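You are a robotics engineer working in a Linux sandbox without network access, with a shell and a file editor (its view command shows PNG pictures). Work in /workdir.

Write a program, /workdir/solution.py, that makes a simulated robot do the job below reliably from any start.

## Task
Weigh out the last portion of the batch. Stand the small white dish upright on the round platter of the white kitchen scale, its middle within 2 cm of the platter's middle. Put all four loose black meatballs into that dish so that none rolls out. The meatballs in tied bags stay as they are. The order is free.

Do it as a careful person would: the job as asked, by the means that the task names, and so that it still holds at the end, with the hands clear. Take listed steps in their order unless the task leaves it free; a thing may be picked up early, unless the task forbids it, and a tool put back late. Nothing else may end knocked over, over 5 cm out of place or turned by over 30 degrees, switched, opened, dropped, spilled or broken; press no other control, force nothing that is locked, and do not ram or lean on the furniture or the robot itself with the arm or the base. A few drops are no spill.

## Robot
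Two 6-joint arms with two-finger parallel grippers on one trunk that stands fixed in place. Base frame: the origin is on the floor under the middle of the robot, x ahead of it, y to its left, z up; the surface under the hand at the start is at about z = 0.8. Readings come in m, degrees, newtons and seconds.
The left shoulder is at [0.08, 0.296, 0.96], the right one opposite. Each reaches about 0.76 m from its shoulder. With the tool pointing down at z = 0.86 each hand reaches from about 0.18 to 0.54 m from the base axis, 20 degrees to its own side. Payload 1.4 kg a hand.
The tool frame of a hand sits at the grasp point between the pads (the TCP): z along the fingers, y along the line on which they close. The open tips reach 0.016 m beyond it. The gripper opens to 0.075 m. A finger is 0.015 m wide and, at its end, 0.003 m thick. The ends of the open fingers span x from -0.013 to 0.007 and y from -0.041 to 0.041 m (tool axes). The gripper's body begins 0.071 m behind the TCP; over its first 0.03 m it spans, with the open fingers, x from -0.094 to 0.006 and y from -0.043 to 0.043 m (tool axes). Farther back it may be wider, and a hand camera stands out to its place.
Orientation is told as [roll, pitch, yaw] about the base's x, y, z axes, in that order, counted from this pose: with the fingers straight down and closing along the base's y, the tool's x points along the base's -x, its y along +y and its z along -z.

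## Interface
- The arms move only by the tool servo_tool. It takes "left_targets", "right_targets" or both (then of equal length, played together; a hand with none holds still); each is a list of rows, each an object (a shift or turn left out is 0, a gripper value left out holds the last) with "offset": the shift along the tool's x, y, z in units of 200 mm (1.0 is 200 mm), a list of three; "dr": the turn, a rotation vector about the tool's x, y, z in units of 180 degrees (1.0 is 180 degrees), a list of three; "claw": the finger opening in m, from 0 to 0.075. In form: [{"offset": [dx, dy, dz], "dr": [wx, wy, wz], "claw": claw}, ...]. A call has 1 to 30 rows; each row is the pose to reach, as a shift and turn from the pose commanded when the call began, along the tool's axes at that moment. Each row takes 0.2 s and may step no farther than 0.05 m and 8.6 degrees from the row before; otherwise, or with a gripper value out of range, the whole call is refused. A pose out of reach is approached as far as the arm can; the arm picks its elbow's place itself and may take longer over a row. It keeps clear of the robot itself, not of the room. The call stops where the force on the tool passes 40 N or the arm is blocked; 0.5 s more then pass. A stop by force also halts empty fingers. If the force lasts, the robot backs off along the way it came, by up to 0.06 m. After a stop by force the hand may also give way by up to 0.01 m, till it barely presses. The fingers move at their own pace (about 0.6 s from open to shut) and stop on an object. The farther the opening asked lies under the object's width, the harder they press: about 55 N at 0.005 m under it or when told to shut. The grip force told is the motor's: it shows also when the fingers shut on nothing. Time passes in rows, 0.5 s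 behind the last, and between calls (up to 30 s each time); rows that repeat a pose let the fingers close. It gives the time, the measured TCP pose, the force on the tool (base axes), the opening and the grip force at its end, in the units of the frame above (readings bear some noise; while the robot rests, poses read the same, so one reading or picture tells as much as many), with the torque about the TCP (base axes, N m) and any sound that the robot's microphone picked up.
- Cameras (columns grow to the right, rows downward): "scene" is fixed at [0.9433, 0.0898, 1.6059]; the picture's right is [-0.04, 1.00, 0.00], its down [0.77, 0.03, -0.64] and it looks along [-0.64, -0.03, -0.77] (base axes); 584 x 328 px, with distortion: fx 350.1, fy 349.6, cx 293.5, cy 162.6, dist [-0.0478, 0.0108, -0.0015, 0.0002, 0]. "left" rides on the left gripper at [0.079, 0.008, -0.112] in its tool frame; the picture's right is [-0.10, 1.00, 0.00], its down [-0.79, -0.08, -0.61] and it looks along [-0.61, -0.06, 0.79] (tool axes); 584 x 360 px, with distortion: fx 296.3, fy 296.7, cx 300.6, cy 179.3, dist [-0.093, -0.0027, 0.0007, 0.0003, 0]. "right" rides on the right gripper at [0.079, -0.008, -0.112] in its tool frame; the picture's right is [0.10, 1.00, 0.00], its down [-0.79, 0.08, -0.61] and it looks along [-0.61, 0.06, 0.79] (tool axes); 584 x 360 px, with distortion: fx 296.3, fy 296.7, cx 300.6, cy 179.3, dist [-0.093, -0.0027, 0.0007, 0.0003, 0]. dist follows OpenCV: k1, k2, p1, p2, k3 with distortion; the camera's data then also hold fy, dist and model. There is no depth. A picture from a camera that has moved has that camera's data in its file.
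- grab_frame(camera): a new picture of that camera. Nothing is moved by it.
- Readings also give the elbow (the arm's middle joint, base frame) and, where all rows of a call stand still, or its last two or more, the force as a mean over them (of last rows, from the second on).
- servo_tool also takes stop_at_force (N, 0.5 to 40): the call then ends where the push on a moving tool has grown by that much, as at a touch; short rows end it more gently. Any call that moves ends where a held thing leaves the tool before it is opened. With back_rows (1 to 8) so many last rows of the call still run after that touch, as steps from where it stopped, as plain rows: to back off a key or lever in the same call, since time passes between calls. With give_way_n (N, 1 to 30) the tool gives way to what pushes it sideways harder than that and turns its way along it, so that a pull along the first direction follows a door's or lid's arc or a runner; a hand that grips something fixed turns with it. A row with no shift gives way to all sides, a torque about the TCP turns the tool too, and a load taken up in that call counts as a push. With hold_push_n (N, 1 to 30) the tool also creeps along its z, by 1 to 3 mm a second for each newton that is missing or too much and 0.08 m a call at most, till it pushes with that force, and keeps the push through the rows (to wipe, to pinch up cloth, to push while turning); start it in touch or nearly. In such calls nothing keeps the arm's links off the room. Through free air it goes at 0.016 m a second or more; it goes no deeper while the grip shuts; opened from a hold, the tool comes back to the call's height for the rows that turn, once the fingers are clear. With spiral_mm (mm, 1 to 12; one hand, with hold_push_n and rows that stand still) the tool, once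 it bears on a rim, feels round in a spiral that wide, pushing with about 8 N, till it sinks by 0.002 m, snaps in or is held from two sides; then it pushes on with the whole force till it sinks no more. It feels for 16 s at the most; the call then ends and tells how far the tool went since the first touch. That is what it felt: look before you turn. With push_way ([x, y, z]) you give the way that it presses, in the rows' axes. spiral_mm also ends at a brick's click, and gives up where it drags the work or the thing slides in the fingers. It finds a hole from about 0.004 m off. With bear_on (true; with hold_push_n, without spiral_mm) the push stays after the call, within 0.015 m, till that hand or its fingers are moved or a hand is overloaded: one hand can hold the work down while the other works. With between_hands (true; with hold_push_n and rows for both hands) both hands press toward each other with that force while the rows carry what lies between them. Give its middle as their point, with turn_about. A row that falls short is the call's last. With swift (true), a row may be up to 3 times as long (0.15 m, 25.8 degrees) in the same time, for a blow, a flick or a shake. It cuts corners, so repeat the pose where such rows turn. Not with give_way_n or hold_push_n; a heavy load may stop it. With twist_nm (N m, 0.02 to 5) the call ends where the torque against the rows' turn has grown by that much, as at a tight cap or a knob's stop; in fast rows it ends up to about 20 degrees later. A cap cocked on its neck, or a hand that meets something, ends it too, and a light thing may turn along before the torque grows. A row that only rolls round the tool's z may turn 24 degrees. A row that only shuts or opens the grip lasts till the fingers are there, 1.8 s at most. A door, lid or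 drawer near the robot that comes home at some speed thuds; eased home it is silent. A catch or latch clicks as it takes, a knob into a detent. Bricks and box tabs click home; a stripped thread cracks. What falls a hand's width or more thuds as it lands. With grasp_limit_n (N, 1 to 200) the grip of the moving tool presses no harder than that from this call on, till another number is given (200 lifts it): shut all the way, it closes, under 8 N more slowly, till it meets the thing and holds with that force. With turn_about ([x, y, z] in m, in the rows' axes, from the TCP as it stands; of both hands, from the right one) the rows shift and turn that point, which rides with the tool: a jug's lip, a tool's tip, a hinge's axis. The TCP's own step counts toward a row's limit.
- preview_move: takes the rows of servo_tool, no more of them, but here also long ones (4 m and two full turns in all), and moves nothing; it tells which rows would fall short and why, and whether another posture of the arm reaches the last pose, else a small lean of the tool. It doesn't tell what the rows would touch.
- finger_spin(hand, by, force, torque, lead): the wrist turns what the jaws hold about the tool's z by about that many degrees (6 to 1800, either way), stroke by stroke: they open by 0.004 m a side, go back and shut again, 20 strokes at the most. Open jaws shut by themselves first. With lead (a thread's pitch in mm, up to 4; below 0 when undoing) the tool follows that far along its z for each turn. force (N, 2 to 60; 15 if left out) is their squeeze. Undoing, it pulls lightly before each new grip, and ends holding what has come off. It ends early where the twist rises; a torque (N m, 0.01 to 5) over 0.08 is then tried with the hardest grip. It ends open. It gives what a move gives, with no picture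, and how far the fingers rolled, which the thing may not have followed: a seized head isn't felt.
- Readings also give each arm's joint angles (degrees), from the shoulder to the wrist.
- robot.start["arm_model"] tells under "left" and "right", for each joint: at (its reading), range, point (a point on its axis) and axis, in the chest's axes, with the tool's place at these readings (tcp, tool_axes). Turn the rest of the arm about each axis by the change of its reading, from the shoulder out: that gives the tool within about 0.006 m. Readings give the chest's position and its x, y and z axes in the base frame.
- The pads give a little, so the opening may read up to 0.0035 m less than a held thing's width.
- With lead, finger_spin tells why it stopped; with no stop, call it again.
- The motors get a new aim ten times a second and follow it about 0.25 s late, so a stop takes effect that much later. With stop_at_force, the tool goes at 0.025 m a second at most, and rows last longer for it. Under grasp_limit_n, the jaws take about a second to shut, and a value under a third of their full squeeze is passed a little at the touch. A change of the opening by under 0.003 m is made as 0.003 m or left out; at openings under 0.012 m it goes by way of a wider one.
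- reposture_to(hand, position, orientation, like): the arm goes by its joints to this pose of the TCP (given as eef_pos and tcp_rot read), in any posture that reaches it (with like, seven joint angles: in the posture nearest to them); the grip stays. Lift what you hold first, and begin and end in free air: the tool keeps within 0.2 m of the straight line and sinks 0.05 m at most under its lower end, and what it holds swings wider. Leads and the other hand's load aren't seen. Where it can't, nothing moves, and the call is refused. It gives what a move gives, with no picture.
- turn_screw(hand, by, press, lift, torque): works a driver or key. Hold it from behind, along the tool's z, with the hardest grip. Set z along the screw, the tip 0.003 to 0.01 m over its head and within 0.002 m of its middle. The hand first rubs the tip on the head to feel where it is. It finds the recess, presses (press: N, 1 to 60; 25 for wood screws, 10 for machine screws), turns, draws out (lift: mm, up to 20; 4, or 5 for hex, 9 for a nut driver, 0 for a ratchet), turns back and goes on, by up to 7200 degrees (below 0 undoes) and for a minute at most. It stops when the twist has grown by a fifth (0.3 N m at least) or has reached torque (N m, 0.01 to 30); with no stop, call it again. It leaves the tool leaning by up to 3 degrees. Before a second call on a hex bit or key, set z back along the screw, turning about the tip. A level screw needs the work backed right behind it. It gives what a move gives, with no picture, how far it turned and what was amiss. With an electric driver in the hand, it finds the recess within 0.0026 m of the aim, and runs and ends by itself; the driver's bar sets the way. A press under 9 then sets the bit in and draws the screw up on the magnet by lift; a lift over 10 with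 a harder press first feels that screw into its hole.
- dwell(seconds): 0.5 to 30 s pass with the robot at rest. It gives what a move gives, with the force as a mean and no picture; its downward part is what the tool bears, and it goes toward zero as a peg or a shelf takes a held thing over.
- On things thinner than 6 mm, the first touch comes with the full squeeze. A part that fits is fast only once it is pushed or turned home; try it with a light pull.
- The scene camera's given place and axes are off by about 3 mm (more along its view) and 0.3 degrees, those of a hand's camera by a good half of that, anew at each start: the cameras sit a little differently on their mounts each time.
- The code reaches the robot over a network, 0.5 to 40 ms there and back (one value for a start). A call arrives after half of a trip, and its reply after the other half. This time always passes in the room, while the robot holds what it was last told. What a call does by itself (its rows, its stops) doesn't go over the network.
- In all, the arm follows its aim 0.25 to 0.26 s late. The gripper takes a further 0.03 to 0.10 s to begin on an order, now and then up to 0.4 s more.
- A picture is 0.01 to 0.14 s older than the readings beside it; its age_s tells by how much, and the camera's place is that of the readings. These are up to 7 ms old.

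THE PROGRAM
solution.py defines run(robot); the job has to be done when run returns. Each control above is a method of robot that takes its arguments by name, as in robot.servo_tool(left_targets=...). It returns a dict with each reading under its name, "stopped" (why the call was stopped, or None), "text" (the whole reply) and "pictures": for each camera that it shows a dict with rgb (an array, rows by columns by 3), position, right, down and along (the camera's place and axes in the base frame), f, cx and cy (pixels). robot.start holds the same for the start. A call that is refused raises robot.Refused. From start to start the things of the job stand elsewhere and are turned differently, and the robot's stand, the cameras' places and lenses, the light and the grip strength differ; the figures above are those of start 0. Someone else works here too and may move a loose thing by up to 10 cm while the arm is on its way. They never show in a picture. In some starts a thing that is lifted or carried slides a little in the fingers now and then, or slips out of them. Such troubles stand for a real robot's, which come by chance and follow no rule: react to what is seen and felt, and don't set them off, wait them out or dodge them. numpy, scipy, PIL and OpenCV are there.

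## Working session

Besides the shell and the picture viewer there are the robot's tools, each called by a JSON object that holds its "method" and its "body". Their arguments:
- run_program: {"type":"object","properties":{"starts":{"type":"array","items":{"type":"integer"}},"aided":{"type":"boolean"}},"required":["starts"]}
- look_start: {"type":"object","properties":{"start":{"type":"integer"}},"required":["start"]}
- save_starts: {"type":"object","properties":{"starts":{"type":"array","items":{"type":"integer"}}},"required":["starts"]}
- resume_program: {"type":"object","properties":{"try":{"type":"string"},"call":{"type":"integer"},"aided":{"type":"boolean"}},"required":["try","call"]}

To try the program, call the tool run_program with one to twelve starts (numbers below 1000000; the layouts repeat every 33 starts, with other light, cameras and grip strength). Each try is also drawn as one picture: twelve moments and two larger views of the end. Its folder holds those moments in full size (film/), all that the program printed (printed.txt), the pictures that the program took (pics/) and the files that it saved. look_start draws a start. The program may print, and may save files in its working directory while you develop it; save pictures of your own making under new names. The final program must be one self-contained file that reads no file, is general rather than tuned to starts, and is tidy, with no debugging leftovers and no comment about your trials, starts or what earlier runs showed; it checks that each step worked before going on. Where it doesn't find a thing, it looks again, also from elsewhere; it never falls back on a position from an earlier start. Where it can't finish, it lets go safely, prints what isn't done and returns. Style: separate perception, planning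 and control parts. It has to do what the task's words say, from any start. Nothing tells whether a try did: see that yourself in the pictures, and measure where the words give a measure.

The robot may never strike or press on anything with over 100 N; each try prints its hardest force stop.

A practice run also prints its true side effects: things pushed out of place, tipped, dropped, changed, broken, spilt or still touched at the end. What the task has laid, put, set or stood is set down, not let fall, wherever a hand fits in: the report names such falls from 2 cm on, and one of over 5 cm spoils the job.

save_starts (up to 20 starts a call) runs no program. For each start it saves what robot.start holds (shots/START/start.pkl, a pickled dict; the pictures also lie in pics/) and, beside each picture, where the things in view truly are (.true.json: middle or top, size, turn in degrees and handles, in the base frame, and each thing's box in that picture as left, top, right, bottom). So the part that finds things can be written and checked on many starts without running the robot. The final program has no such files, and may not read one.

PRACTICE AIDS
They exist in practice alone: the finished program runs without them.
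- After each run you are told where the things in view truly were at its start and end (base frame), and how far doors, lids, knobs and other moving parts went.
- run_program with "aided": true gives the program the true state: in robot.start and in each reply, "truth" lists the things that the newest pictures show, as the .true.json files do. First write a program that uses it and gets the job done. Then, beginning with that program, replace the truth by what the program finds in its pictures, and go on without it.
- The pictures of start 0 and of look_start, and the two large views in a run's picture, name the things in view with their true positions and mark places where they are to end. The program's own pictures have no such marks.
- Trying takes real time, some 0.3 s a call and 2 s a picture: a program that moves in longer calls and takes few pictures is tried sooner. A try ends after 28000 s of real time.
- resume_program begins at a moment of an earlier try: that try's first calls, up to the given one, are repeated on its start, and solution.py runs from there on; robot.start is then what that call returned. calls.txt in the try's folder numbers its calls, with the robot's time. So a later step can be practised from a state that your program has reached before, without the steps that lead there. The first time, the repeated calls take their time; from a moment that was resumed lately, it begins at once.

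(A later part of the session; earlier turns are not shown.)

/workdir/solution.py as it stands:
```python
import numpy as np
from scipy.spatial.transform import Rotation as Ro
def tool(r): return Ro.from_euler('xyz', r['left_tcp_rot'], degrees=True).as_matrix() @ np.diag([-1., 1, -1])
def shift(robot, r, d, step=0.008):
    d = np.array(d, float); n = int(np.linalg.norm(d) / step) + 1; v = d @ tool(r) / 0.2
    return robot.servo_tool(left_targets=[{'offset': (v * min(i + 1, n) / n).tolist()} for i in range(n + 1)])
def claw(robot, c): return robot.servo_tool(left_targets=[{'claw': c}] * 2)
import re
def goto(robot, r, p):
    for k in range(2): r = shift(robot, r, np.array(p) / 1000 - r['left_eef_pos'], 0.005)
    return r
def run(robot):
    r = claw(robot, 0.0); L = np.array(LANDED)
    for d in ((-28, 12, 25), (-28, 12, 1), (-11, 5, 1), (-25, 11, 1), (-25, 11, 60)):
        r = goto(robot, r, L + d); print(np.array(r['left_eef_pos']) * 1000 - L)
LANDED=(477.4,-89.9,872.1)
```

```bash
cd /workdir; ls; ls dev dev/src runs | head -120; cat dev/build.sh; cat dev/src/a_base.py
```

```text
dev
pics
runs
shots
solution.py
start0
view
dev:
an4.py
an5.py
an6.py
ba.pkl
ba.py
build.sh
cam.py
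common.py
debug_tail.py
e1.py
e2.py
e3.py
e4.py
e5.py
errfit.py
kin.py
mini.py
mot.py
prep.pkl
prep.py
show.py
src
src_v1
src_v2
t_balls.py
t_dish.py
t_disp.py
t_final.py
t_inn.py
t_plan.py
t_refit.py
t_search.py
t_serve.py
t_tour.py
v1.py

dev/src:
a_base.py
b_perception.py
c_eyes.py
d_planning.py
e_control.py
f_job.py

runs:
003_start0
004_start0
005_start11
005_start4
005_start6
005_start8
006_start4
007_start4
007_start6
008_start0
008_start1
008_start2
008_start3
008_start5
008_start8
009_start4
010_start0
010_start12
010_start25
010_start3
010_start7
010_start8
011_start7
012_start7
013_start7
014_start7
015_start7
016_start2
017_start25
018_start0
019_start7
020_start7
021_start7
022_start7
023_start7
#!/bin/bash
cd /workdir/dev
python3 - "$@" <<'P'
import sys,glob
parts=[open(f).read().strip('\n') for f in sorted(glob.glob('src/*.py'))]
s='\n\n\n'.join(parts)+'\n'
if 'final' not in sys.argv: s+=open('debug_tail.py').read()
for extra in sys.argv[1:]:
    if extra.endswith('.py'): s+=open(extra).read()
compile(s,'solution.py','exec'); open('../solution.py','w').write(s); print(len(s.split('\n')),'lines')
P
"""Stand the small dish on the scale's platter and set the four loose meatballs into it.

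The left arm does the job and the right arm stays out of its way. The parts are:
  models      the shapes of the things and of the hand, and the arm's kinematics
  perception  finds the things in pictures and learns how far the arm's readings are off
  planning    picks reachable grips and paths that keep clear of the things
  control     moves an arm through the play of its joints
  job         looks, does the next step, checks it, and repeats
Lengths are in metres, joint angles in degrees, and places in the base frame.
"""
import copy
import itertools
from collections import namedtuple

import cv2
import numpy as np
from scipy import fft
from scipy.spatial.transform import Rotation

# ======================================================================== models

TABLE = 0.8
UP = np.array([0.0, 0.0, 1.0])
DOWN_POSE = np.diag([-1.0, 1.0, -1.0])
WORK_AREA = ((0.18, 0.98), (-0.45, 0.44))
SIDE_LIMIT, SIDE_HEIGHT = 0.4, 0.94
PARKING = np.array([0.27, -0.4, 1.0])
NO_POINTS = np.zeros((0, 3))
SHOULDER = np.eye(6)[1]

BALL_COUNT = 4
BALL_RADIUS = 0.013
DISH_RADIUS, DISH_HEIGHT = 0.042, 0.03
DISH_WALL, DISH_FLOOR = 0.0025, 0.008
DISH_SECTION = np.array([(0, 0.0068), (0.0285, 0.0068), (0.0358, 0.0145), (0.0392, 0.022), (0.0408, 0.029)])
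PLATTER_RADIUS, PLATTER_HEIGHT = 0.0697, 0.0378
SCALE_BOX, SCALE_OFFSET, SCALE_HEIGHT = (0.114, 0.08, 0.02), -0.035, 0.032
TRAY_BOX, TRAY_OPENING, TRAY_HEIGHT = (0.1628, 0.1113, 0.0415), (0.1502, 0.0977, 0.029), 0.048
TRAY_SECTION = np.array([(0, 0.046), (0.002, 0.0485), (0.014, 0.0485), (0.024, 0.005), (0.028, 0.0)])
TRAY_FLOOR = 0.0015

# A finger in the tool frame: z, x of its far edge, thickness. Its near face is flat.
FINGER = np.array([(0.016, -0.005, 0.0025), (0.0, -0.017, 0.0045), (-0.012, -0.026, 0.0065),
                   (-0.03, -0.039, 0.014), (-0.05, -0.062, 0.022), (-0.064, -0.094, 0.023)])
FINGER_FACE = 0.0065
FULLY_OPEN = 0.075

# Where a ball's centre and the dish's rim lie in the tool frame when they are held. The dish is
# pinched by the thin top of its wall alone, since the wall thickens to a wedge farther down.
BALL_GRIP, RIM_GRIP = np.array([-0.002, 0.0, 0.009]), np.array([-0.002, 0.0, 0.006])
RIM_POINT, RIM_SLOPE = np.array([DISH_RADIUS - DISH_WALL / 2, 0.0, DISH_HEIGHT]), 20.0


def unit(v):
    return v / np.maximum(np.linalg.norm(v, axis=-1, keepdims=True), 1e-12)


def turn(rotvec):
    """Rotation matrices of rotation vectors in degrees."""
    rotvec = np.asarray(rotvec, float)
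    matrices = Rotation.from_rotvec(np.radians(rotvec).reshape(-1, 3)).as_matrix()
    return matrices.reshape(rotvec.shape[:-1] + (3, 3))


def turn_about(axis, degrees):
    return turn(np.asarray(degrees, float)[..., None] * np.eye(3)[axis])


def rotvec_of(matrix):
    """Rotation vectors in radians."""
    return Rotation.from_matrix(matrix.reshape(-1, 3, 3)).as_rotvec().reshape(matrix.shape[:-1])


def tool_axes(heading, pitch, lean=0.0):
    """The tool's axes with the fingers swung forward by pitch and sideways by lean."""
    return turn_about(2, heading) @ turn_about(0, lean) @ turn_about(1, -np.asarray(pitch)) @ DOWN_POSE


def axes_of(pose):
    """A thing's pose is x, y, z of its foot, its tilt about x and y, and its yaw."""
    return turn([pose[3], pose[4], 0.0]) @ turn_about(2, pose[5])


def to_base(pose, points):
    return points @ axes_of(pose).T + pose[:3]


def to_local(pose, points):
    return (points - pose[:3]) @ axes_of(pose)


def standing(x, y, z=TABLE, yaw=0.0):
    return np.array([x, y, z, 0.0, 0.0, yaw])


def box_distance(xy, box):
    """Signed distance from a rounded rectangle given as half length, half width, corner radius."""
    d = np.abs(xy[..., :2]) - (np.array(box[:2]) - box[2])
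    return np.linalg.norm(np.maximum(d, 0), axis=-1) + np.minimum(d.max(-1), 0) - box[2]


def section_distance(a, b, section):
    """Distance of the points (a, b) from a polyline."""
    best = np.full(np.shape(a), np.inf)
    for start, step in zip(section[:-1], np.diff(section, axis=0)):
        da, db = a - start[0], b - start[1]
        t = np.clip((da * step[0] + db * step[1]) / (step @ step), 0, 1)
        best = np.minimum(best, np.hypot(da - t * step[0], db - t * step[1]))
    return best


def finger_points(opening, levels):
    """Points on both fingers in the tool frame, as [finger, level, point, xyz]."""
    far = np.interp(-levels, -FINGER[:, 0], FINGER[:, 1])
    thick = np.interp(-levels, -FINGER[:, 0], FINGER[:, 2])
    across = np.array([0, 0.5, 1, 0, 0.5, 1])
    outer = np.array([0, 0, 0, 1, 1, 0.8])
    x = FINGER_FACE + (far - FINGER_FACE)[:, None] * across
    y = opening / 2 + thick[:, None] * outer
    finger = np.stack([x, y, np.broadcast_to(levels[:, None], x.shape)], -1)
    return np.stack([finger, finger * [1, -1, 1]])


def hand_points(opening):
    """Points on the fingers, the gripper's body and the camera with its stalk, in the tool frame."""
    body = [(x, y, z) for x in (-0.094, -0.044, 0.0065) for y in np.linspace(-0.055, 0.055, 7)
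            for z in (-0.07, -0.09)]
    stalk = [(x, 0.005, -0.125) for x in np.linspace(-0.01, 0.07, 7)]
    camera = [(0.086 + x, 0.009 + y, -0.121 + z) for x in (-0.015, 0, 0.015) for y in (-0.015, 0.015)
              for z in (-0.015, 0, 0.015)]
    fingers = finger_points(opening, np.linspace(0.016, -0.064, 15)).reshape(-1, 3)
    return np.vstack([fingers, body, stalk, camera])


def arm_parts(kinematics, joints, opening):
    """The links, the gripper and the fingers of an arm, each as points of a convex body."""
    tcp, tool, _, knuckles = kinematics.chain(joints)
    corners = np.vstack([np.eye(3), -np.eye(3)])
    links = [np.vstack([a + 0.06 * corners, b + 0.06 * corners]) for a, b in zip(knuckles[:-1], knuckles[1:])]
    return links + [hand_points(opening) @ tool.T + tcp]


class Kinematics:
    """An arm as its readings tell it. Every method takes one set of joint angles or a batch."""

    ELBOW_LEAST = 27.0
    HOME = np.array([0.0, 27.0, 93.0, 60.0, 90.0, 0.0])

    def __init__(self, start, hand):
        model = start['arm_model'][hand]
        chest, origin = np.array(start['chest axes'], float).T, np.array(start['chest position'])
        self.used = [i for i, axis in enumerate(model['axis']) if any(axis)]
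        self.at = np.array(model['at'])[self.used]
        self.points = np.array(model['point'])[self.used] @ chest.T + origin
        self.axes = unit(np.array(model['axis'])[self.used] @ chest.T)
        self.tcp = chest @ np.array(model['tcp']) + origin
        self.tool = Rotation.from_matrix(chest @ np.array(model['tool_axes']).T).as_matrix()
        self.low, self.high = (np.array(model['range'], float)[self.used] + [4.0, -4.0]).T
        self.low[2] = self.ELBOW_LEAST

    def chain(self, q):
        """The TCP, the tool's axes, and each joint's axis and point."""
        turns = turn((q - self.at)[..., None] * self.axes)
        rot, shift, axes, points = np.eye(3), np.zeros(q.shape[:-1] + (3,)), [], []
        for i, point in enumerate(self.points):
            points.append(rot @ point + shift)
            rot = rot @ turns[..., i, :, :]
            shift = points[-1] - rot @ point
            axes.append(rot @ self.axes[i])
        return rot @ self.tcp + shift, rot @ self.tool, np.stack(axes, -2), np.stack(points, -2)

    def forward(self, q):
        return self.chain(q)[:2]

    def inverse(self, position, axes, seed=None):
        """Joint angles for tool poses, and whether each pose is within reach."""
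        q = np.broadcast_to(self.HOME if seed is None else seed, np.shape(position)[:-1] + (6,)).copy()
        for _ in range(40):
            tcp, tool, joint_axes, joint_points = self.chain(q)
            error = np.concatenate([position - tcp, 0.2 * rotvec_of(axes @ np.swapaxes(tool, -1, -2))], -1)
            reached = np.linalg.norm(error, axis=-1) < 2e-4
            if reached.all():
                break
            rows = np.concatenate([np.cross(joint_axes, tcp[..., None, :] - joint_points), 0.2 * joint_axes], -1)
            normal = rows @ np.swapaxes(rows, -1, -2) + 1e-5 * np.eye(6)
            step = np.degrees(np.linalg.solve(normal, rows @ error[..., None])[..., 0])
            step /= np.maximum(1, np.abs(step).max(-1, keepdims=True) / 20)
            q = np.clip(q + step, self.low, self.high)
        return q, reached

    def at_ease(self, q):
        """Whether joint angles leave some travel for corrections."""
        margin = np.array([3.0, 3.0, 9.0, 3.0, 3.0, 6.0])
        return np.all((q > self.low + margin) & (q < self.high - margin), -1)

    def corrected(self, offsets, shift, twist):
        """The arm with offsets on its joints' readings, a shift of the whole and a twist of the tool."""
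        arm = copy.copy(self)
        arm.at = self.at - offsets
        shift = shift + self.forward(self.HOME)[0] - arm.forward(self.HOME)[0]
        arm.points, arm.tcp, arm.tool = self.points + shift, self.tcp + shift, self.tool @ turn(twist)
        return arm

    def heading(self, position):
        """The direction from the shoulder to a place."""
        d = np.asarray(position) - self.points[0]
        return np.degrees(np.arctan2(d[..., 1], d[..., 0]))
```

```bash
cd /workdir; cat dev/src/b_perception.py
```

```text
# ==================================================================== perception

# Edge points of a thing in its own frame. Seen from the camera along a tangent, the right side is
# the darker one where the sign is 1, the lighter one where it is -1, and either where it is 0.
Outline = namedtuple('Outline', 'points tangents signs')


def join(*outlines):
    return Outline(*(np.concatenate(part) for part in zip(*outlines)))


def ring(count):
    angles = (np.arange(count) + 0.5) * 2 * np.pi / count
    return np.stack([np.cos(angles), np.sin(angles), np.zeros(count)], -1)


def circle_outline(radius, z, sign, count):
    return Outline(radius * ring(count) + z * UP, np.cross(UP, ring(count)), np.full(count, sign))


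def line_outline(start, end, sign, count):
    tangent = unit(np.subtract(end, start))
    return Outline(np.linspace(start, end, count), np.tile(tangent, (count, 1)), np.full(count, sign))


def box_outline(box, z, sign, spacing):
    a, b, radius = box[0] - box[2], box[1] - box[2], box[2]
    corners = circle_outline(radius, z, sign, 4 * round(np.pi * radius / 2 / spacing))
    corners.points[:, :2] += np.sign(corners.points[:, :2]) * [a, b]
    sides = [line_outline((s * a, s * box[1], z), (-s * a, s * box[1], z), sign, round(2 * a / spacing))
             for s in (-1, 1)]
    ends = [line_outline((s * box[0], -s * b, z), (s * box[0], s * b, z), sign, round(2 * b / spacing))
            for s in (-1, 1)]
    return join(corners, *sides, *ends)


def key_strip_outline(z=0.0286):
    return join(line_outline((-0.129, -0.07, z), (-0.129, 0.066, z), 1, 36),
                line_outline((-0.1025, -0.07, z), (-0.1025, 0.066, z), -1, 36),
                line_outline((-0.124, 0.003, z), (-0.107, 0.003, z), 1, 8),
                line_outline((-0.124, 0.064, z), (-0.107, 0.064, z), -1, 6),
                line_outline((-0.124, -0.0735, z), (-0.107, -0.0735, z), -1, 8))


def fingertip_outline():
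    """The edges of the open fingers as the hand's camera sees them, in the tool frame."""
    corners = np.array([(0.0065, 0.044, -0.012), (0.0065, 0.04, 0.0145), (0.004, 0.0378, 0.0155),
                        (-0.0065, 0.0375, 0.014), (-0.026, 0.0375, -0.012)])
    return join(*(line_outline(a * (1, side, 1), b * (1, side, 1), -side, count)
                  for side in (1, -1) for a, b, count in zip(corners[:-1], corners[1:], (12, 3, 8, 8))))


OUTLINES = {
    'tray': join(box_outline(TRAY_BOX, 0.046, 1, 0.011), box_outline(TRAY_BOX, 0.046, 0, 0.016),
                 box_outline(TRAY_OPENING, TRAY_HEIGHT, -1, 0.011)),
    'scale': join(circle_outline(PLATTER_RADIUS, PLATTER_HEIGHT, 1, 50), key_strip_outline()),
    'dish': circle_outline(DISH_RADIUS - DISH_WALL / 2, DISH_HEIGHT, 0, 60),
    'ball': circle_outline(BALL_RADIUS, 0.0, -1, 32),
    'fingers': fingertip_outline(),
}
ROUGHNESS = {'tray': 0.0005, 'scale': 0.0005, 'dish': 0.001, 'ball': 0.0012, 'fingers': 0.0002}
RIMS = {'tray': (TRAY_OPENING, 0.013, TRAY_HEIGHT), 'dish': ((DISH_RADIUS - DISH_WALL,) * 3, DISH_WALL, DISH_HEIGHT)}


class View:
    """One picture with its camera. A hand's picture has the arm's joint readings and is placed in the tool frame."""

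    def __init__(self, picture, joints=None):
        self.joints = joints
        self.position = np.array(picture['position'], float)
        self.axes = Rotation.from_matrix(np.array([picture[k] for k in ('right', 'down', 'along')]).T).as_matrix()
        self.focal = np.array([picture['f'], picture.get('fy', picture['f'])])
        self.centre = np.array([picture['cx'], picture['cy']])
        self.dist = np.array(picture.get('dist', np.zeros(5)), float)
        self.light = np.log(picture['rgb'].astype(np.float32).mean(2) + 15)
        self.free = np.zeros(self.light.shape, np.uint8)
        self.free[2:-2, 2:-2] = 1

    def placed(self, position, axes):
        view = copy.copy(self)
        view.position, view.axes = position, axes
        return view

    def project(self, points):
        local = (points - self.position) @ self.axes
        depth = np.maximum(local[..., 2], 1e-4)
        x, y = local[..., 0] / depth, local[..., 1] / depth
        r2 = np.minimum(x * x + y * y, 2.5)
        k1, k2, p1, p2, k3 = self.dist
        gain = 1 + r2 * (k1 + r2 * (k2 + r2 * k3))
        return np.stack([x * gain + 2 * p1 * x * y + p2 * (r2 + 2 * x * x),
                         y * gain + p1 * (r2 + 2 * y * y) + 2 * p2 * x * y], -1) * self.focal + self.centre

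    def scale(self, points):
        """Pixels per metre at these points."""
        return self.focal[0] / np.linalg.norm(points - self.position, axis=-1)

    def facing(self, points):
        """Axes at these points whose z points at the camera."""
        z = unit(self.position - points)
        x = unit(np.cross(z, self.axes[:, 1]))
        return np.stack([x, np.cross(z, x), z], -1)

    def sees(self, points):
        """Whether points fall within the picture and clear of the robot."""
        return sample(self.free, self.project(points), cv2.INTER_NEAREST) > 0

    def cover(self, points, margin):
        """Leave out the part of the picture that a convex body takes up."""
        points = points[(points - self.position) @ self.axes[:, 2] > 0.01]
        if len(points):
            hull = cv2.convexHull(np.clip(self.project(points), -4000, 4000).round().astype(np.int32))
            cv2.fillConvexPoly(self.free, hull, 0)
            cv2.polylines(self.free, [hull], True, 0, 2 * margin)

    def gradient(self, blur):
        smooth = cv2.GaussianBlur(self.light, (0, 0), blur)
        return np.dstack([cv2.Sobel(smooth, -1, 1, 0), cv2.Sobel(smooth, -1, 0, 1)]) * (blur / 8)

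    def flat_slopes(self, grid, faint):
        """Slopes of brightness over a level grid, as complex numbers whose size saturates above faint."""
        flat = cv2.GaussianBlur(sample(self.light, self.project(grid)), (0, 0), 0.8)
        slope = (cv2.Sobel(flat, -1, 0, 1) + 1j * cv2.Sobel(flat, -1, 1, 0)) / 8 * self.sees(grid)
        return (slope / (np.abs(slope) + faint)).astype(np.complex64)


def sample(image, pixels, interpolation=cv2.INTER_LINEAR):
    flat = np.clip(pixels, -9999, 9999).astype(np.float32).reshape(-1, 2)
    padded = np.resize(flat, (len(flat) // 1024 + 1, 1024, 2))
    values = cv2.remap(image, padded, None, interpolation)
    return values.reshape(-1, *image.shape[2:])[:len(flat)].reshape(pixels.shape[:-1] + image.shape[2:])


GRID_STEP = 0.002


def ground_grid(z, area=WORK_AREA):
    x, y = np.meshgrid(np.arange(*area[0], GRID_STEP), np.arange(*area[1], GRID_STEP), indexing='ij')
    return np.stack([x, y, np.full_like(x, z)], -1)


def best_place(grid, scores, foot, yaw=0.0):
    x, y, _ = grid[np.unravel_index(scores.argmax(), scores.shape)]
    return scores.max(), standing(x, y, foot, yaw)


def search_outline(view, name, yaws):
    """The score and the pose of the best fit of an outline anywhere on the table."""
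    points, tangents, signs = OUTLINES[name]
    grid = ground_grid(TABLE)
    size = [cv2.getOptimalDFTSize(n + int(np.linalg.norm(points, axis=1).max() / GRID_STEP)) for n in grid.shape[:2]]
    layers = []
    for z, signed in set(zip(points[:, 2], signs != 0)):
        slopes = view.flat_slopes(grid + z * UP, 0.04)
        field = slopes if signed else slopes ** 2 / (np.abs(slopes) + 1e-6)
        layers.append(((points[:, 2] == z) & ((signs != 0) == signed), fft.fft2(field, size)))
    found = []
    for yaw in yaws:
        rot = turn_about(2, yaw).T
        cells = np.round(points @ rot / GRID_STEP).astype(int)[:, :2]
        lefts = tangents @ rot @ [1j, -1, 0]
        weights = np.where(signs == 0, lefts ** 2, signs * lefts) / len(signs)
        total = 0
        for members, spectrum in layers:
            kernel = np.zeros(size, np.complex64)
            np.add.at(kernel, tuple(cells[members].T), weights[members])
            total = total + spectrum * np.conj(fft.fft2(kernel))
        found.append(best_place(grid, fft.ifft2(total).real[:grid.shape[0], :grid.shape[1]], TABLE, yaw))
    return max(found, key=lambda pair: pair[0])


def search_dish(view, foot, allowed):
    """The score and the pose of the ring of the dish's size whose weaker half is clearest."""
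    grid = ground_grid(foot + DISH_HEIGHT)
    slopes = view.flat_slopes(grid, 0.004)
    votes = []
    for x, y, _ in ring(24):
        across = slopes * np.complex64(x - 1j * y)
        radial = np.abs(across.real) - np.abs(across.imag)
        radii = (DISH_RADIUS + np.array([-0.004, -0.002, 0, 0.002])) / GRID_STEP
        votes.append(np.max([np.roll(radial, (-round(r * x), -round(r * y)), (0, 1)) for r in radii], 0))
    return best_place(grid, np.sort(votes, 0)[:12].mean(0) * allowed(grid), foot)


def edge_strength(slope, signs):
    return np.where(signs == 0, np.abs(slope), -slope * signs)


def nearest_edges(gradient, pixels, normals, signs, reach):
    """How far along its normal the strongest edge within reach lies from each pixel, and how clear it is."""
    offsets = reach[:, None] * np.linspace(-1, 1, 33)
    slopes = sample(gradient, pixels[:, None] + offsets[..., None] * normals[:, None], cv2.INTER_CUBIC)
    strength = edge_strength((slopes * normals[:, None]).sum(-1), signs[:, None])
    best = strength.argmax(1)
    clear = np.tanh(np.maximum(strength.max(1) - 0.005, 0) / 0.02) * (best % 32 > 0)
    return offsets[np.arange(len(best)), best], clear


def align_edges(view, pixels, normals, signs, motions):
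    """The mix of the possible motions of these pixels that lays them best on edges, by random search."""
    random = np.random.default_rng(0)
    _, sizes, ways = np.linalg.svd(np.einsum('nik,ni->nk', motions, normals), full_matrices=False)
    ways = ways[sizes > np.sqrt(len(pixels)) * 0.6]
    motions = (motions @ ways.T).reshape(len(pixels) * 2, len(ways))
    mean, spread = np.zeros(len(ways)), np.eye(len(ways))
    for _ in range(14 if len(ways) else 0):
        mixes = random.multivariate_normal(mean, spread, 1200)
        moves = (mixes @ motions.T).reshape(len(mixes), -1, 2)
        blur = np.clip(0.4 * (moves * normals).sum(-1).std(0).mean(), 1.0, 6.0)
        slopes = sample(view.gradient(blur) * view.free[..., None], pixels + moves)
        strength = np.tanh(edge_strength((slopes * normals).sum(-1), signs) / 0.1) * np.where(signs == 0, 0.7, 1)
        best = mixes[np.argsort((mixes ** 2).sum(1) * 0.7 - strength.sum(1))[:60]]
        mean, spread = best.mean(0), np.atleast_2d(np.cov(best.T)) * 1.3
    return mean @ ways


def spread_of(shift, turned):
    return np.concatenate([np.broadcast_to(shift, 3), np.broadcast_to(turned, 3)])


class Estimate:
    """A Kalman filter over the errors of the arm and the cameras, and over the poses of the things."""

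    ERRORS = {'joints': np.array([0.7, 1.0, 0.8, 3.5, 1.8, 1.8]), 'arm': spread_of(0.004, 0.4),
              'mount': spread_of((0.0015, 0.0015, 0.002), 0.2), 'scene': spread_of((0.003, 0.003, 0.006), 0.3)}
    DRIFT = {'arm': spread_of(0.0016, 0.4), 'scene': spread_of(0.0002, 0.0),
             'dish': spread_of((0.0015, 0.0015, 0.0), 0.0)}
    FRESH = {'tray': spread_of((0.008, 0.008, 0.0005), (0.1, 0.1, 2.5)),
             'scale': spread_of((0.008, 0.008, 0.0005), (0.1, 0.1, 2.5)),
             'dish': spread_of((0.005, 0.005, 0.0007), (0.5, 0.5, 0.0)),
             'ball': spread_of((0.003, 0.003, 0.001), 0.0)}
    IN_HAND = spread_of(0.005, (8.0, 8.0, 0.0))
    ROWS = {name: i for i, name in enumerate([*ERRORS, *FRESH])}

    def __init__(self, kinematics):
        self.kinematics = kinematics
        self.state = np.zeros((len(self.ROWS), 6))
        self.cov = np.diag(np.concatenate([*self.ERRORS.values(), *self.FRESH.values()]) ** 2)
        self.known = set()

    def __getitem__(self, name):
        return self.state[self.ROWS[name]].copy()

    def place(self, name, pose, spread=None):
        """Start anew with a thing at about this pose."""
        block = slice(6 * self.ROWS[name], 6 * self.ROWS[name] + 6)
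        self.state[self.ROWS[name]] = pose
        self.cov[block, :] = self.cov[:, block] = 0
        self.cov[block, block] = np.diag((self.FRESH[name] if spread is None else spread) ** 2)
        self.known.add(name)

    def loosen(self, name, spread):
        block = slice(6 * self.ROWS[name], 6 * self.ROWS[name] + 6)
        self.cov[block, block] += np.diag(spread ** 2)

    def moved(self, step):
        other = copy.copy(self)
        other.state = self.state + step.reshape(-1, 6)
        return other

    def arm(self):
        """The kinematics that tell where the tool truly is."""
        return self.kinematics.corrected(self['joints'], self['arm'][:3], self['arm'][3:])

    def camera(self, view):
        """The view with its camera where it truly is."""
        error = self['scene' if view.joints is None else 'mount']
        position, axes = view.position + view.axes @ error[:3], view.axes @ turn(error[3:])
        if view.joints is not None:
            tcp, tool = self.arm().forward(view.joints)
            position, axes = tcp + tool @ position, tool @ axes
        return view.placed(position, axes)

    def in_sight(self, camera, points):
        """Whether the camera sees these points past the robot and past the rims of the tray and the dish."""
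        visible = camera.sees(points)
        for name in self.known & set(RIMS):
            opening, width, height = RIMS[name]
            local, eye = to_local(self[name], points), to_local(self[name], camera.position)
            at_rim = local + (eye - local) * ((height - local[..., 2:]) / (eye[2] - local[..., 2:]))
            gap = box_distance(at_rim, opening)
            visible &= (local[..., 2] > height - 0.004) | np.where(box_distance(local, opening) < 0, gap < 0, gap > width)
        return visible

    def edges(self, view, names):
        """The camera, and the points and tangents of these things' outlines in the base frame."""
        camera, points, tangents = self.camera(view), [], []
        for name in names:
            if name == 'fingers':
                origin, axes = self.arm().forward(view.joints)
            else:
                origin = self[name][:3]
                axes = camera.facing(origin) if name == 'ball' else axes_of(self[name])
            points.append(OUTLINES[name].points @ axes.T + origin)
            tangents.append(OUTLINES[name].tangents @ axes.T)
        return camera, np.vstack(points), np.vstack(tangents)

    def linearised(self, view, names, root):
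        """The outlines' pixels, their normals, how root's columns move them, their visibility and their scale."""
        camera, points, tangents = self.edges(view, names)
        pixels = camera.project(points)
        normals = unit(camera.project(points + 1e-4 * tangents) - pixels)[:, ::-1] * [-1, 1]
        shifted = [self.moved(0.01 * column).edges(view, names) for column in root.T]
        motions = np.stack([(other.project(moved) - pixels) / 0.01 for other, moved, _ in shifted], -1)
        return pixels, normals, motions, self.in_sight(camera, points), camera.scale(points)

    def fitted(self, view, names):
        """The estimate after this picture, and for each thing in sight the share of its outline that fits."""
        owners = np.concatenate([np.full(len(OUTLINES[name].signs), i) for i, name in enumerate(names)])
        signs = np.concatenate([OUTLINES[name].signs for name in names])
        roughness = np.array([ROUGHNESS[name] for name in names])[owners]
        sizes = np.sqrt(np.diag(self.cov)) + 1e-12
        values, vectors = np.linalg.eigh(self.cov / np.outer(sizes, sizes))
        root = sizes[:, None] * vectors[:, values > 1e-9] * np.sqrt(values[values > 1e-9])
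        count = root.shape[1]
        pixels, normals, motions, visible, _ = self.linearised(view, names, root)
        if not visible.any():
            return self, {}
        mix = np.zeros(count + len(names))
        mix[:count] = align_edges(view, pixels[visible], normals[visible], signs[visible], motions[visible])
        pixels, normals, motions, visible, scale = self.moved(root @ mix[:count]).linearised(view, names, root)
        noise = np.hypot(0.5, roughness * scale)
        swelling = np.eye(len(names))[owners] * noise[:, None] * 0.7
        rows = np.hstack([np.einsum('nik,ni->nk', motions, normals), swelling])
        gradient, origin = view.gradient(0.9), mix.copy()
        for slack in (3.0, 2.0, 1.0, 1.0):
            shift = rows @ (mix - origin)
            offsets, clear = nearest_edges(gradient, pixels + shift[:, None] * normals, normals, signs, slack + 2 * noise)
            target = offsets + rows @ mix
            for _ in range(3):
                misfit = (target - rows @ mix) / noise
                weights = 0.3 * visible * clear / (1 + misfit ** 2) / noise ** 2
                information = np.eye(len(mix)) + rows.T @ (rows * weights[:, None])
                mix = np.linalg.solve(information, rows.T @ (weights * target))
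        result = self.moved(root @ mix[:count])
        result.cov = root @ np.linalg.inv(information)[:count, :count] @ root.T
        fits = clear * (np.abs(misfit) < 1.5)
        return result, {name: fits[visible & (owners == i)].mean() for i, name in enumerate(names)
                        if visible[owners == i].mean() > 0.3}
```

```bash
cd /workdir; cat dev/src/c_eyes.py dev/src/d_planning.py
```

```text
def resting_spots(estimate, place):
    """A grid of the centres that a ball can have in the tray, or elsewhere on the table."""
    spots = ground_grid(TABLE + BALL_RADIUS).reshape(-1, 3)
    from_rim = box_distance(to_local(estimate['tray'], spots), TRAY_OPENING)
    if place == 'tray':
        return spots[from_rim < -0.018] + TRAY_FLOOR * UP
    on_scale = to_local(estimate['scale'], spots)
    spots[box_distance(on_scale - [SCALE_OFFSET, 0, 0], SCALE_BOX) < -0.005, 2] += SCALE_HEIGHT
    spots[np.linalg.norm(on_scale[:, :2], axis=1) < PLATTER_RADIUS, 2] = TABLE + PLATTER_HEIGHT + BALL_RADIUS
    return spots[(from_rim > 0.005) & (np.linalg.norm((spots - estimate['dish'][:3])[:, :2], axis=1) > 0.036)]


def ball_outlines(camera, centres, radius, count=20):
    return centres[:, None] + radius * ring(count) @ np.swapaxes(camera.facing(centres), 1, 2)


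def share_in_sight(estimate, camera, centres):
    return estimate.in_sight(camera, ball_outlines(camera, centres, BALL_RADIUS)).mean(1)


def ball_scores(estimate, camera, spots):
    """How much of a sharp outline of a ball's size each spot has, less what is light within it."""
    outlines = ball_outlines(camera, spots, BALL_RADIUS)
    visible = estimate.in_sight(camera, outlines)
    centres = camera.project(spots)[:, None]
    spokes = camera.project(outlines) - centres
    ways, gradient, votes = unit(spokes), camera.gradient(1.0), 0
    for share in np.linspace(0.8, 1.2, 7):
        slopes = sample(gradient, centres + share * spokes)
        outward = (slopes * ways).sum(-1) - np.abs(slopes[..., 0] * ways[..., 1] - slopes[..., 1] * ways[..., 0])
        votes = np.maximum(votes, np.tanh(outward / 0.07) * (1 - 5 * (share - 1) ** 2))
    core = np.median(sample(camera.light, centres + 0.4 * spokes), axis=1, keepdims=True)
    light = np.clip((sample(camera.light, centres + 0.7 * spokes) - core - 0.25) / 0.3, 0, 1)
    return ((votes - 1.5 * light) * visible).sum(1) / np.maximum(visible.sum(1), 14)


def find_balls(estimate, camera, spots, least):
    """The centres of the balls at these spots that score at least that much, the clearest first."""
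    spots = spots[estimate.in_sight(camera, spots)]
    cores = np.median(sample(camera.light, camera.project(ball_outlines(camera, spots, 0.5 * BALL_RADIUS, 8))), axis=1)
    spots = spots[cores < np.percentile(camera.light, 90) - 0.65]
    scores, found = ball_scores(estimate, camera, spots), []
    while scores.max(initial=0) > least:
        distances = np.linalg.norm(spots - spots[scores.argmax()], axis=1)
        weights = np.maximum(scores - 0.85 * scores.max(), 0) * (distances < 0.006)
        found.append((weights @ spots / weights.sum(), scores.max()))
        scores = scores * (distances > 1.5 * BALL_RADIUS)
    return found


def find_balls_in_dish(estimate, camera, most):
    """The centres, in the dish's frame, of at most so many balls that best cover what is dark inside the dish."""
    dish, grid = estimate['dish'], ground_grid(0.0, ((-0.05, 0.051),) * 2).reshape(-1, 3)
    radii = np.linalg.norm(grid, axis=1)
    mouth = to_base(dish, grid[radii < DISH_RADIUS - 0.004] + DISH_HEIGHT * UP)
    mouth = mouth[camera.sees(mouth)]
    around = to_base(dish, grid[np.abs(radii - DISH_RADIUS) < 0.003] + DISH_HEIGHT * UP)
    white = np.percentile(sample(camera.light, camera.project(around)), 70)
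    dark = np.clip((white - 0.6 - sample(camera.light, camera.project(mouth))) / 0.15, -1, 1)
    spots = grid[radii < 0.0255] + (DISH_FLOOR + BALL_RADIUS) * UP
    rays, offsets = unit(mouth - camera.position), to_base(dish, spots) - camera.position
    covers = (offsets ** 2).sum(1)[:, None] - (offsets @ rays.T) ** 2 < (0.95 * BALL_RADIUS) ** 2
    apart = np.linalg.norm(spots[:, None] - spots, axis=-1) > 1.7 * BALL_RADIUS
    price = 0.25 * np.pi * (BALL_RADIUS / GRID_STEP) ** 2

    def with_best_added(chosen):
        gains = covers @ (dark * ~covers[chosen].any(0)) * apart[chosen].all(0)
        return chosen + [gains.argmax()] if gains.max() > price and len(chosen) < most else chosen

    trials = []
    for first in np.flatnonzero(covers @ dark > price)[::5] if most > 0 else ():
        chosen = [first]
        for _ in range(BALL_COUNT - 1):
            chosen = with_best_added(chosen)
        for _ in range(2 * BALL_COUNT):
            chosen = with_best_added(chosen[1:])
        trials.append(chosen)
    return spots[max(trials, key=lambda chosen: dark @ covers[chosen].any(0) - price * len(chosen), default=[])]


def cover_hand(view, tcp, axes, opening):
    """Leave the gripper out of its own camera's picture."""
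    body = np.array([(x, y, z) for x in (-0.094, 0.0065) for y in (-0.055, 0.055) for z in (-0.064, -0.09)])
    for levels in (FINGER[:3, 0], FINGER[2:, 0]):
        for finger in finger_points(opening, levels):
            view.cover(finger.reshape(-1, 3) @ axes.T + tcp, 5)
    view.cover(body @ axes.T + tcp, 5)


class Eyes:
    """Takes pictures and keeps the estimate up to date with them."""

    FITS = {'scale': 0.45, 'tray': 0.36, 'dish': 0.45, 'ball': 0.33}
    CLEAR_BALL = 0.48

    def __init__(self, robot, arm, other_arm):
        self.robot, self.arm, self.other_arm = robot, arm, other_arm
        self.estimate = Estimate(arm.kinematics)
        view, (tcp, tool) = View(robot.start['pictures']['left']), arm.kinematics.forward(arm.joints)
        self.mount = (view.position - tcp) @ tool, tool.T @ view.axes

    def take(self, camera, hidden):
        """A new picture in which the robot is covered, and with it these points of the tool frame."""
        picture = self.robot.grab_frame(camera=camera)['pictures'][camera]
        if camera == 'scene':
            view = View(picture)
            self.estimate.loosen('scene', Estimate.DRIFT['scene'])
            for part in (arm_parts(self.estimate.arm(), self.arm.joints, self.arm.opening)
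                         + arm_parts(self.other_arm.kinematics, self.other_arm.joints, FULLY_OPEN)):
                self.estimate.camera(view).cover(part, 3)
            return view
        view = View(picture, self.arm.joints).placed(*self.mount)
        self.estimate.loosen('arm', Estimate.DRIFT['arm'])
        if self.arm.opening > FULLY_OPEN - 0.0005:
            fitted, fits = self.estimate.fitted(view, ['fingers'])
            if fits.get('fingers', 0) > 0.7:
                self.estimate = fitted
        tcp, axes = self.estimate.arm().forward(view.joints)
        cover_hand(self.estimate.camera(view), tcp, axes, self.arm.opening)
        self.estimate.camera(view).cover(hidden @ axes.T + tcp, 8)
        return view

    def track(self, view):
        """Correct the estimate by the things that fit the picture; give those and the ones that don't fit."""
        names, missed = sorted(self.estimate.known), set()
        while names:
            fitted, fits = self.estimate.fitted(view, names)
            worst = min(fits, key=lambda name: fits[name] - self.FITS[name], default=None)
            if worst is None or fits[worst] >= self.FITS[worst]:
                self.estimate = fitted
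                return set(fits), missed
            names.remove(worst)
            missed.add(worst)
        return set(), missed

    def search(self, view, name):
        """Look for a thing all over the table, and forget it if it isn't found."""
        camera = self.estimate.camera(view)
        self.estimate.known.discard(name)
        if name != 'dish':
            score, pose = search_outline(camera, name, range(-180, 180, 4) if name == 'scale' else range(-90, 90, 3))
        elif 'scale' in self.estimate.known:
            def from_scale(grid):
                return box_distance(to_local(self.estimate['scale'], grid) - [SCALE_OFFSET, 0, 0], SCALE_BOX)
            score, pose = max(search_dish(camera, TABLE, lambda grid: from_scale(grid) > 0.02),
                              search_dish(camera, TABLE + PLATTER_HEIGHT, lambda grid: from_scale(grid) < 0),
                              key=lambda pair: pair[0])
        else:
            return
        if score > {'scale': 0.45, 'tray': 0.33, 'dish': 0.65}[name]:
            self.estimate.place(name, pose)

    def look(self, camera, search=False, hidden=NO_POINTS):
        """Take a picture and learn from it. With search, things that are unknown or have moved are sought."""
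        view = self.take(camera, hidden)
        self.estimate.loosen('dish', Estimate.DRIFT['dish'])
        before = copy.deepcopy(self.estimate)
        seen, missed = self.track(view)
        wanted = [name for name in ('scale', 'tray', 'dish')
                  if name not in self.estimate.known or (name in missed and camera == 'scene')]
        if search and wanted:
            self.estimate = before
            for name in wanted:
                self.search(view, name)
            seen, missed = self.track(view)
            self.estimate.known -= missed & set(wanted)
        return Sight(self.estimate.camera(view), seen, missed)

    def balls(self, sights, place):
        """The centres of the balls at that place that any of these sights shows."""
        spots, balls = resting_spots(self.estimate, place), []
        for sight in sights:
            for centre, _ in find_balls(self.estimate, sight.camera, spots, self.CLEAR_BALL):
                if all(np.linalg.norm(centre - other) > 1.5 * BALL_RADIUS for other in balls):
                    balls.append(centre)
        return balls

    def balls_in_dish(self, sight, most):
        return find_balls_in_dish(self.estimate, sight.camera, most)


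Sight = namedtuple('Sight', 'camera seen missed')


# ====================================================================== planning

# A pose of the tool at a thing: the TCP's offset from the thing, the tool's axes, the way from there
# to where the approach begins, and the opening that the fingers have room for.
Grip = namedtuple('Grip', 'offset axes retreat opening')


class Setback(Exception):
    """A step can't be done or didn't work."""


class Slip(Setback):
    """The fingers have lost what they were to hold."""


class Obstacles:
    """The things that the hand and its load have to keep clear of."""

    def __init__(self, estimate, balls=(), without=()):
        self.poses = {name: estimate[name] for name in estimate.known - {'ball', *without}}
        self.balls = list(balls)

    def distance(self, points):
        """Signed distances of points from the things. A floor counts as a little farther than it is."""
        z = points[..., 2]
        gaps = [z - TABLE + 0.002, np.maximum(SIDE_LIMIT - points[..., 1], z - SIDE_HEIGHT)]
        if 'tray' in self.poses:
            local = to_local(self.poses['tray'], points)
            inset = -box_distance(local, TRAY_BOX)
            gaps.append(self.from_section(inset, local[..., 2], TRAY_SECTION))
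        if 'dish' in self.poses:
            local = to_local(self.poses['dish'], points)
            radius = np.linalg.norm(local[..., :2], axis=-1)
            gaps.append(self.from_section(radius, local[..., 2], DISH_SECTION) - DISH_WALL / 2)
        if 'scale' in self.poses:
            local = to_local(self.poses['scale'], points)
            gaps.append(np.maximum(box_distance(local - [SCALE_OFFSET, 0, 0], SCALE_BOX), local[..., 2] - PLATTER_HEIGHT))
        gaps += [np.linalg.norm(points - ball, axis=-1) - BALL_RADIUS + 0.002 for ball in self.balls]
        return np.min(gaps, 0)

    @staticmethod
    def from_section(across, z, section):
        beneath = z < np.interp(across, *section.T, left=-1, right=-1)
        return section_distance(across, z, section) * np.where(beneath, -1, 1)

    def room(self, tcps, axes, points):
        """The least distance of points in the tool frame from the things, for each tool pose."""
        return self.distance(points @ np.swapaxes(axes, 1, 2) + tcps[:, None]).min(1)


def combinations(*ranges):
    return [values.ravel() for values in np.meshgrid(*ranges, indexing='ij')]


def angle_between(axes, other):
    return np.degrees(np.linalg.norm(rotvec_of(axes @ other.T), axis=-1))


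def ball_points():
    return BALL_RADIUS * unit(np.array([way for way in itertools.product((-1.0, 0.0, 1.0), repeat=3) if any(way)]))


def dish_points():
    profile = [(0.022, 0.0), *(DISH_SECTION[1:] + [DISH_WALL / 2, 0])]
    return np.vstack([radius * ring(12) + z * UP for radius, z in profile])


def serving_spots(served):
    """Spots for the next ball in the dish's frame, and costs that grow as they leave less room for four in a ring."""
    spots = 0.02 * ring(24) + (DISH_FLOOR + BALL_RADIUS) * UP
    gaps = np.linalg.norm(spots[:, None] - served, axis=-1)
    misfits = [sum((np.roll(gaps[:, i], 6 * corner) for i, corner in enumerate(corners)), np.zeros(len(spots)))
               for corners in itertools.permutations((1, 2, 3), len(served))]
    lifts = np.sqrt(np.maximum((2 * BALL_RADIUS) ** 2 - gaps ** 2, 0)).max(1, initial=0)
    return spots, lifts, 300 * np.min(misfits, 0) + 300 * lifts


class Planner:
    """Plans from the arm's present joint angles, with the arm and the things as they are now estimated."""

    def __init__(self, kinematics, joints, obstacles):
        self.kinematics, self.joints, self.obstacles = kinematics, joints, obstacles
        self.tcp, self.axes = kinematics.forward(joints)

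    def choose(self, thing, offsets, axes, retreats, costs, opening, wanted=0.007, least=-0.002):
        """The cost and the best of these grips. What is lacking of the wanted room adds steeply to the costs."""
        costs = costs + 0.012 * angle_between(axes, self.axes)
        points, best = hand_points(opening), (np.inf, None)
        for batch in np.array_split(np.argsort(costs), len(costs) // 150 + 1):
            if costs[batch[0]] >= best[0]:
                break
            usable = np.ones(len(batch), bool)
            for share in (0, 1):
                q, reached = self.kinematics.inverse(thing + offsets[batch] + share * retreats[batch], axes[batch])
                usable &= reached & self.kinematics.at_ease(q)
            batch = batch[usable]
            if len(batch):
                room = np.min([self.obstacles.room(thing + offsets[batch] + share * retreats[batch], axes[batch], points)
                               for share in (0, 0.15, 0.35, 0.65)], 0)
                lacking = 1000 * np.maximum(wanted - room, 0)
                totals = np.where(room > least, costs[batch] + 0.7 * lacking + 0.3 * lacking ** 2, np.inf)
                i = batch[totals.argmin()]
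                best = min(best, (totals.min(), Grip(offsets[i], axes[i], retreats[i], opening)), key=lambda pair: pair[0])
        return best

    @staticmethod
    def best_of(choices, purpose):
        cost, grip = min(choices, key=lambda pair: pair[0])
        if np.isinf(cost):
            raise Setback(f'no room or reach to {purpose}')
        return grip

    def orientations(self, place, headings, pitches, leans):
        """Axes of the tool at a place, and a cost that grows as they depart from straight down."""
        heading, pitch, lean = combinations(headings, pitches, leans)
        costs = 0.005 * np.abs(heading) + 0.04 * np.abs(pitch) + 0.08 * np.abs(lean)
        return tool_axes(self.kinematics.heading(place) + heading, pitch, lean), costs

    def lookout(self, place, distance):
        """Joint angles at which the hand's camera has a clear view of a place."""
        axes, costs = self.orientations(place, (-30, 0, 30), range(0, 60, 4), (0,))
        offsets = -axes @ [0.15 * distance, 0, distance]
        grip = self.best_of([self.choose(place, offsets, axes, 0 * offsets, costs, FULLY_OPEN, 0.03, 0.02)], 'look')
        return self.joints_at(place + grip.offset, grip.axes)

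    def take_ball(self, ball):
        axes, costs = self.orientations(ball, range(-90, 91, 10), range(-15, 51, 3), (-12, -6, 0, 6, 12))
        retreats = -axes[..., 2] * (0.062 / -axes[:, 2, 2])[:, None]
        options = [(BALL_GRIP, 0.044, 0.0), (BALL_GRIP, 0.038, 1.5), (BALL_GRIP + [0.002, 0, 0.001], 0.038, 2.5)]
        return self.best_of([self.choose(ball, -axes @ point, axes, retreats, costs + extra, opening)
                             for point, opening, extra in options], 'take a meatball')

    def serve_ball(self, dish, served, held, width):
        """Where and how to let go of a ball that is held at this point of the tool: far spots first, and low."""
        spots, lifts, crowding = serving_spots(served)
        crowding -= 100 * spots @ self.bearing(dish[:3])[0]
        axes, costs = self.orientations(dish[:3], range(-90, 91, 15), range(0, 51, 6), (-24, -12, 0, 12, 24))
        which, drop, way = combinations(np.argsort(crowding)[:8], (0.006, 0.009, 0.012, 0.015), range(len(axes)))
        drop = np.maximum(drop, lifts[which] + 0.001)
        centres = to_base(dish, spots[which]) + drop[:, None] * UP
        retreats = 0.045 * unit(UP - 1.5 * axes[way, :, 2])
        choice = self.choose(dish[:3], centres - dish[:3] - axes[way] @ held, axes[way], retreats,
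                             0.6 * costs[way] + crowding[which] + 450 * drop, width + 0.008, 0.0055)
        return self.best_of([choice], 'set the meatball into the dish')

    def take_dish(self, dish, goal):
        """A pinch on the rim, with the fingers along the wall, that also lets the dish be set down at the goal."""
        azimuth, spin = combinations(range(0, 360, 5), (-90, 90))
        around = turn_about(2, azimuth)
        axes = around @ turn_about(1, RIM_SLOPE) @ turn_about(2, spin) @ DOWN_POSE
        offsets = around @ RIM_POINT - axes @ RIM_GRIP
        q, reached = self.kinematics.inverse(goal + offsets, axes)
        reached &= self.kinematics.at_ease(q)
        costs = np.array([0.0 if reached[spin == way].any() else 20.0 for way in spin])
        tilt = axes_of(np.append(dish[:5], 0))
        axes, offsets = tilt @ axes, offsets @ tilt.T
        costs += 0.02 * np.abs(self.kinematics.inverse(dish[:3] + offsets, axes)[0][:, 5])
        retreats = -0.06 * axes[..., 2]
        return self.best_of([self.choose(dish[:3], offsets, axes, retreats, costs + extra, opening, 0.005, -0.005)
                             for opening, extra in ((0.028, 0.0), (0.02, 1.5), (0.014, 4.0))], 'take the dish')

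    def set_dish(self, goal, dish):
        """The tool's pose that stands the held dish, now at this pose, on the goal, as level as the reach allows."""
        outward, sideways = self.bearing(goal)
        yaw, tilt, short = combinations(range(0, 360, 6), (0, 3, 6, 9, 12), (0.0, 0.004, 0.008))
        level = turn(-tilt[:, None] * sideways) @ turn_about(2, yaw) @ axes_of(dish).T
        feet = DISH_SECTION[1, 0] * np.sin(np.radians(tilt))[:, None] * UP - short[:, None] * outward
        axes, offsets = level @ self.axes, feet + level @ (self.tcp - dish[:3])
        retreats = np.tile(0.025 * UP - 0.012 * outward, (len(axes), 1))
        return self.best_of([self.choose(goal, offsets, axes, retreats, 0.7 * tilt + 700 * short, 0.02, 0.004)],
                            'set the dish down')

    def bearing(self, place):
        """The level directions away from the shoulder, and to the left of that, at a place."""
        return turn_about(2, self.kinematics.heading(place)).T[:2]

    def joints_at(self, tcp, axes):
        q, reached = self.kinematics.inverse(tcp, axes)
        if not np.all(reached):
            raise Setback('a pose is out of reach')
        return q

    def line(self, tcp, swing=0.0):
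        """A joint path that takes the tool along a straight line while the fingers swing outward."""
        shares = np.linspace(0, 1, 7)[1:, None]
        sideways = self.bearing(self.tcp)[1]
        return self.joints_at(self.tcp + shares * (tcp - self.tcp), turn(-swing * shares * sideways) @ self.axes)

    def rise(self, height):
        """A joint path straight up, along which the fingers swing outward as far as the reach calls for."""
        for swing in range(0, 30, 2):
            try:
                return self.line(self.tcp + height * UP, swing)
            except Setback:
                continue
        return np.array([self.joints - height / 0.008 * SHOULDER])

    def transit(self, goal, points):
        """A joint path to the goal, arched by the shoulder no more than it takes to clear the things."""
        shares = np.linspace(0, 1, 21)[:, None]
        paths = [self.joints + shares * (goal - self.joints) - arch * np.sin(np.pi * shares) ** 0.6 * SHOULDER
                 for arch in (0, 2, 4, 6, 9, 12, 16, 22)]
        for path in paths:
            room = self.obstacles.room(*self.kinematics.forward(path), points)
            if np.all(room >= np.minimum(0.018, np.interp(shares[:, 0], (0, 1), room[[0, -1]])) - 0.002):
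                return path[1:]
        raise Setback('no clear path')
```

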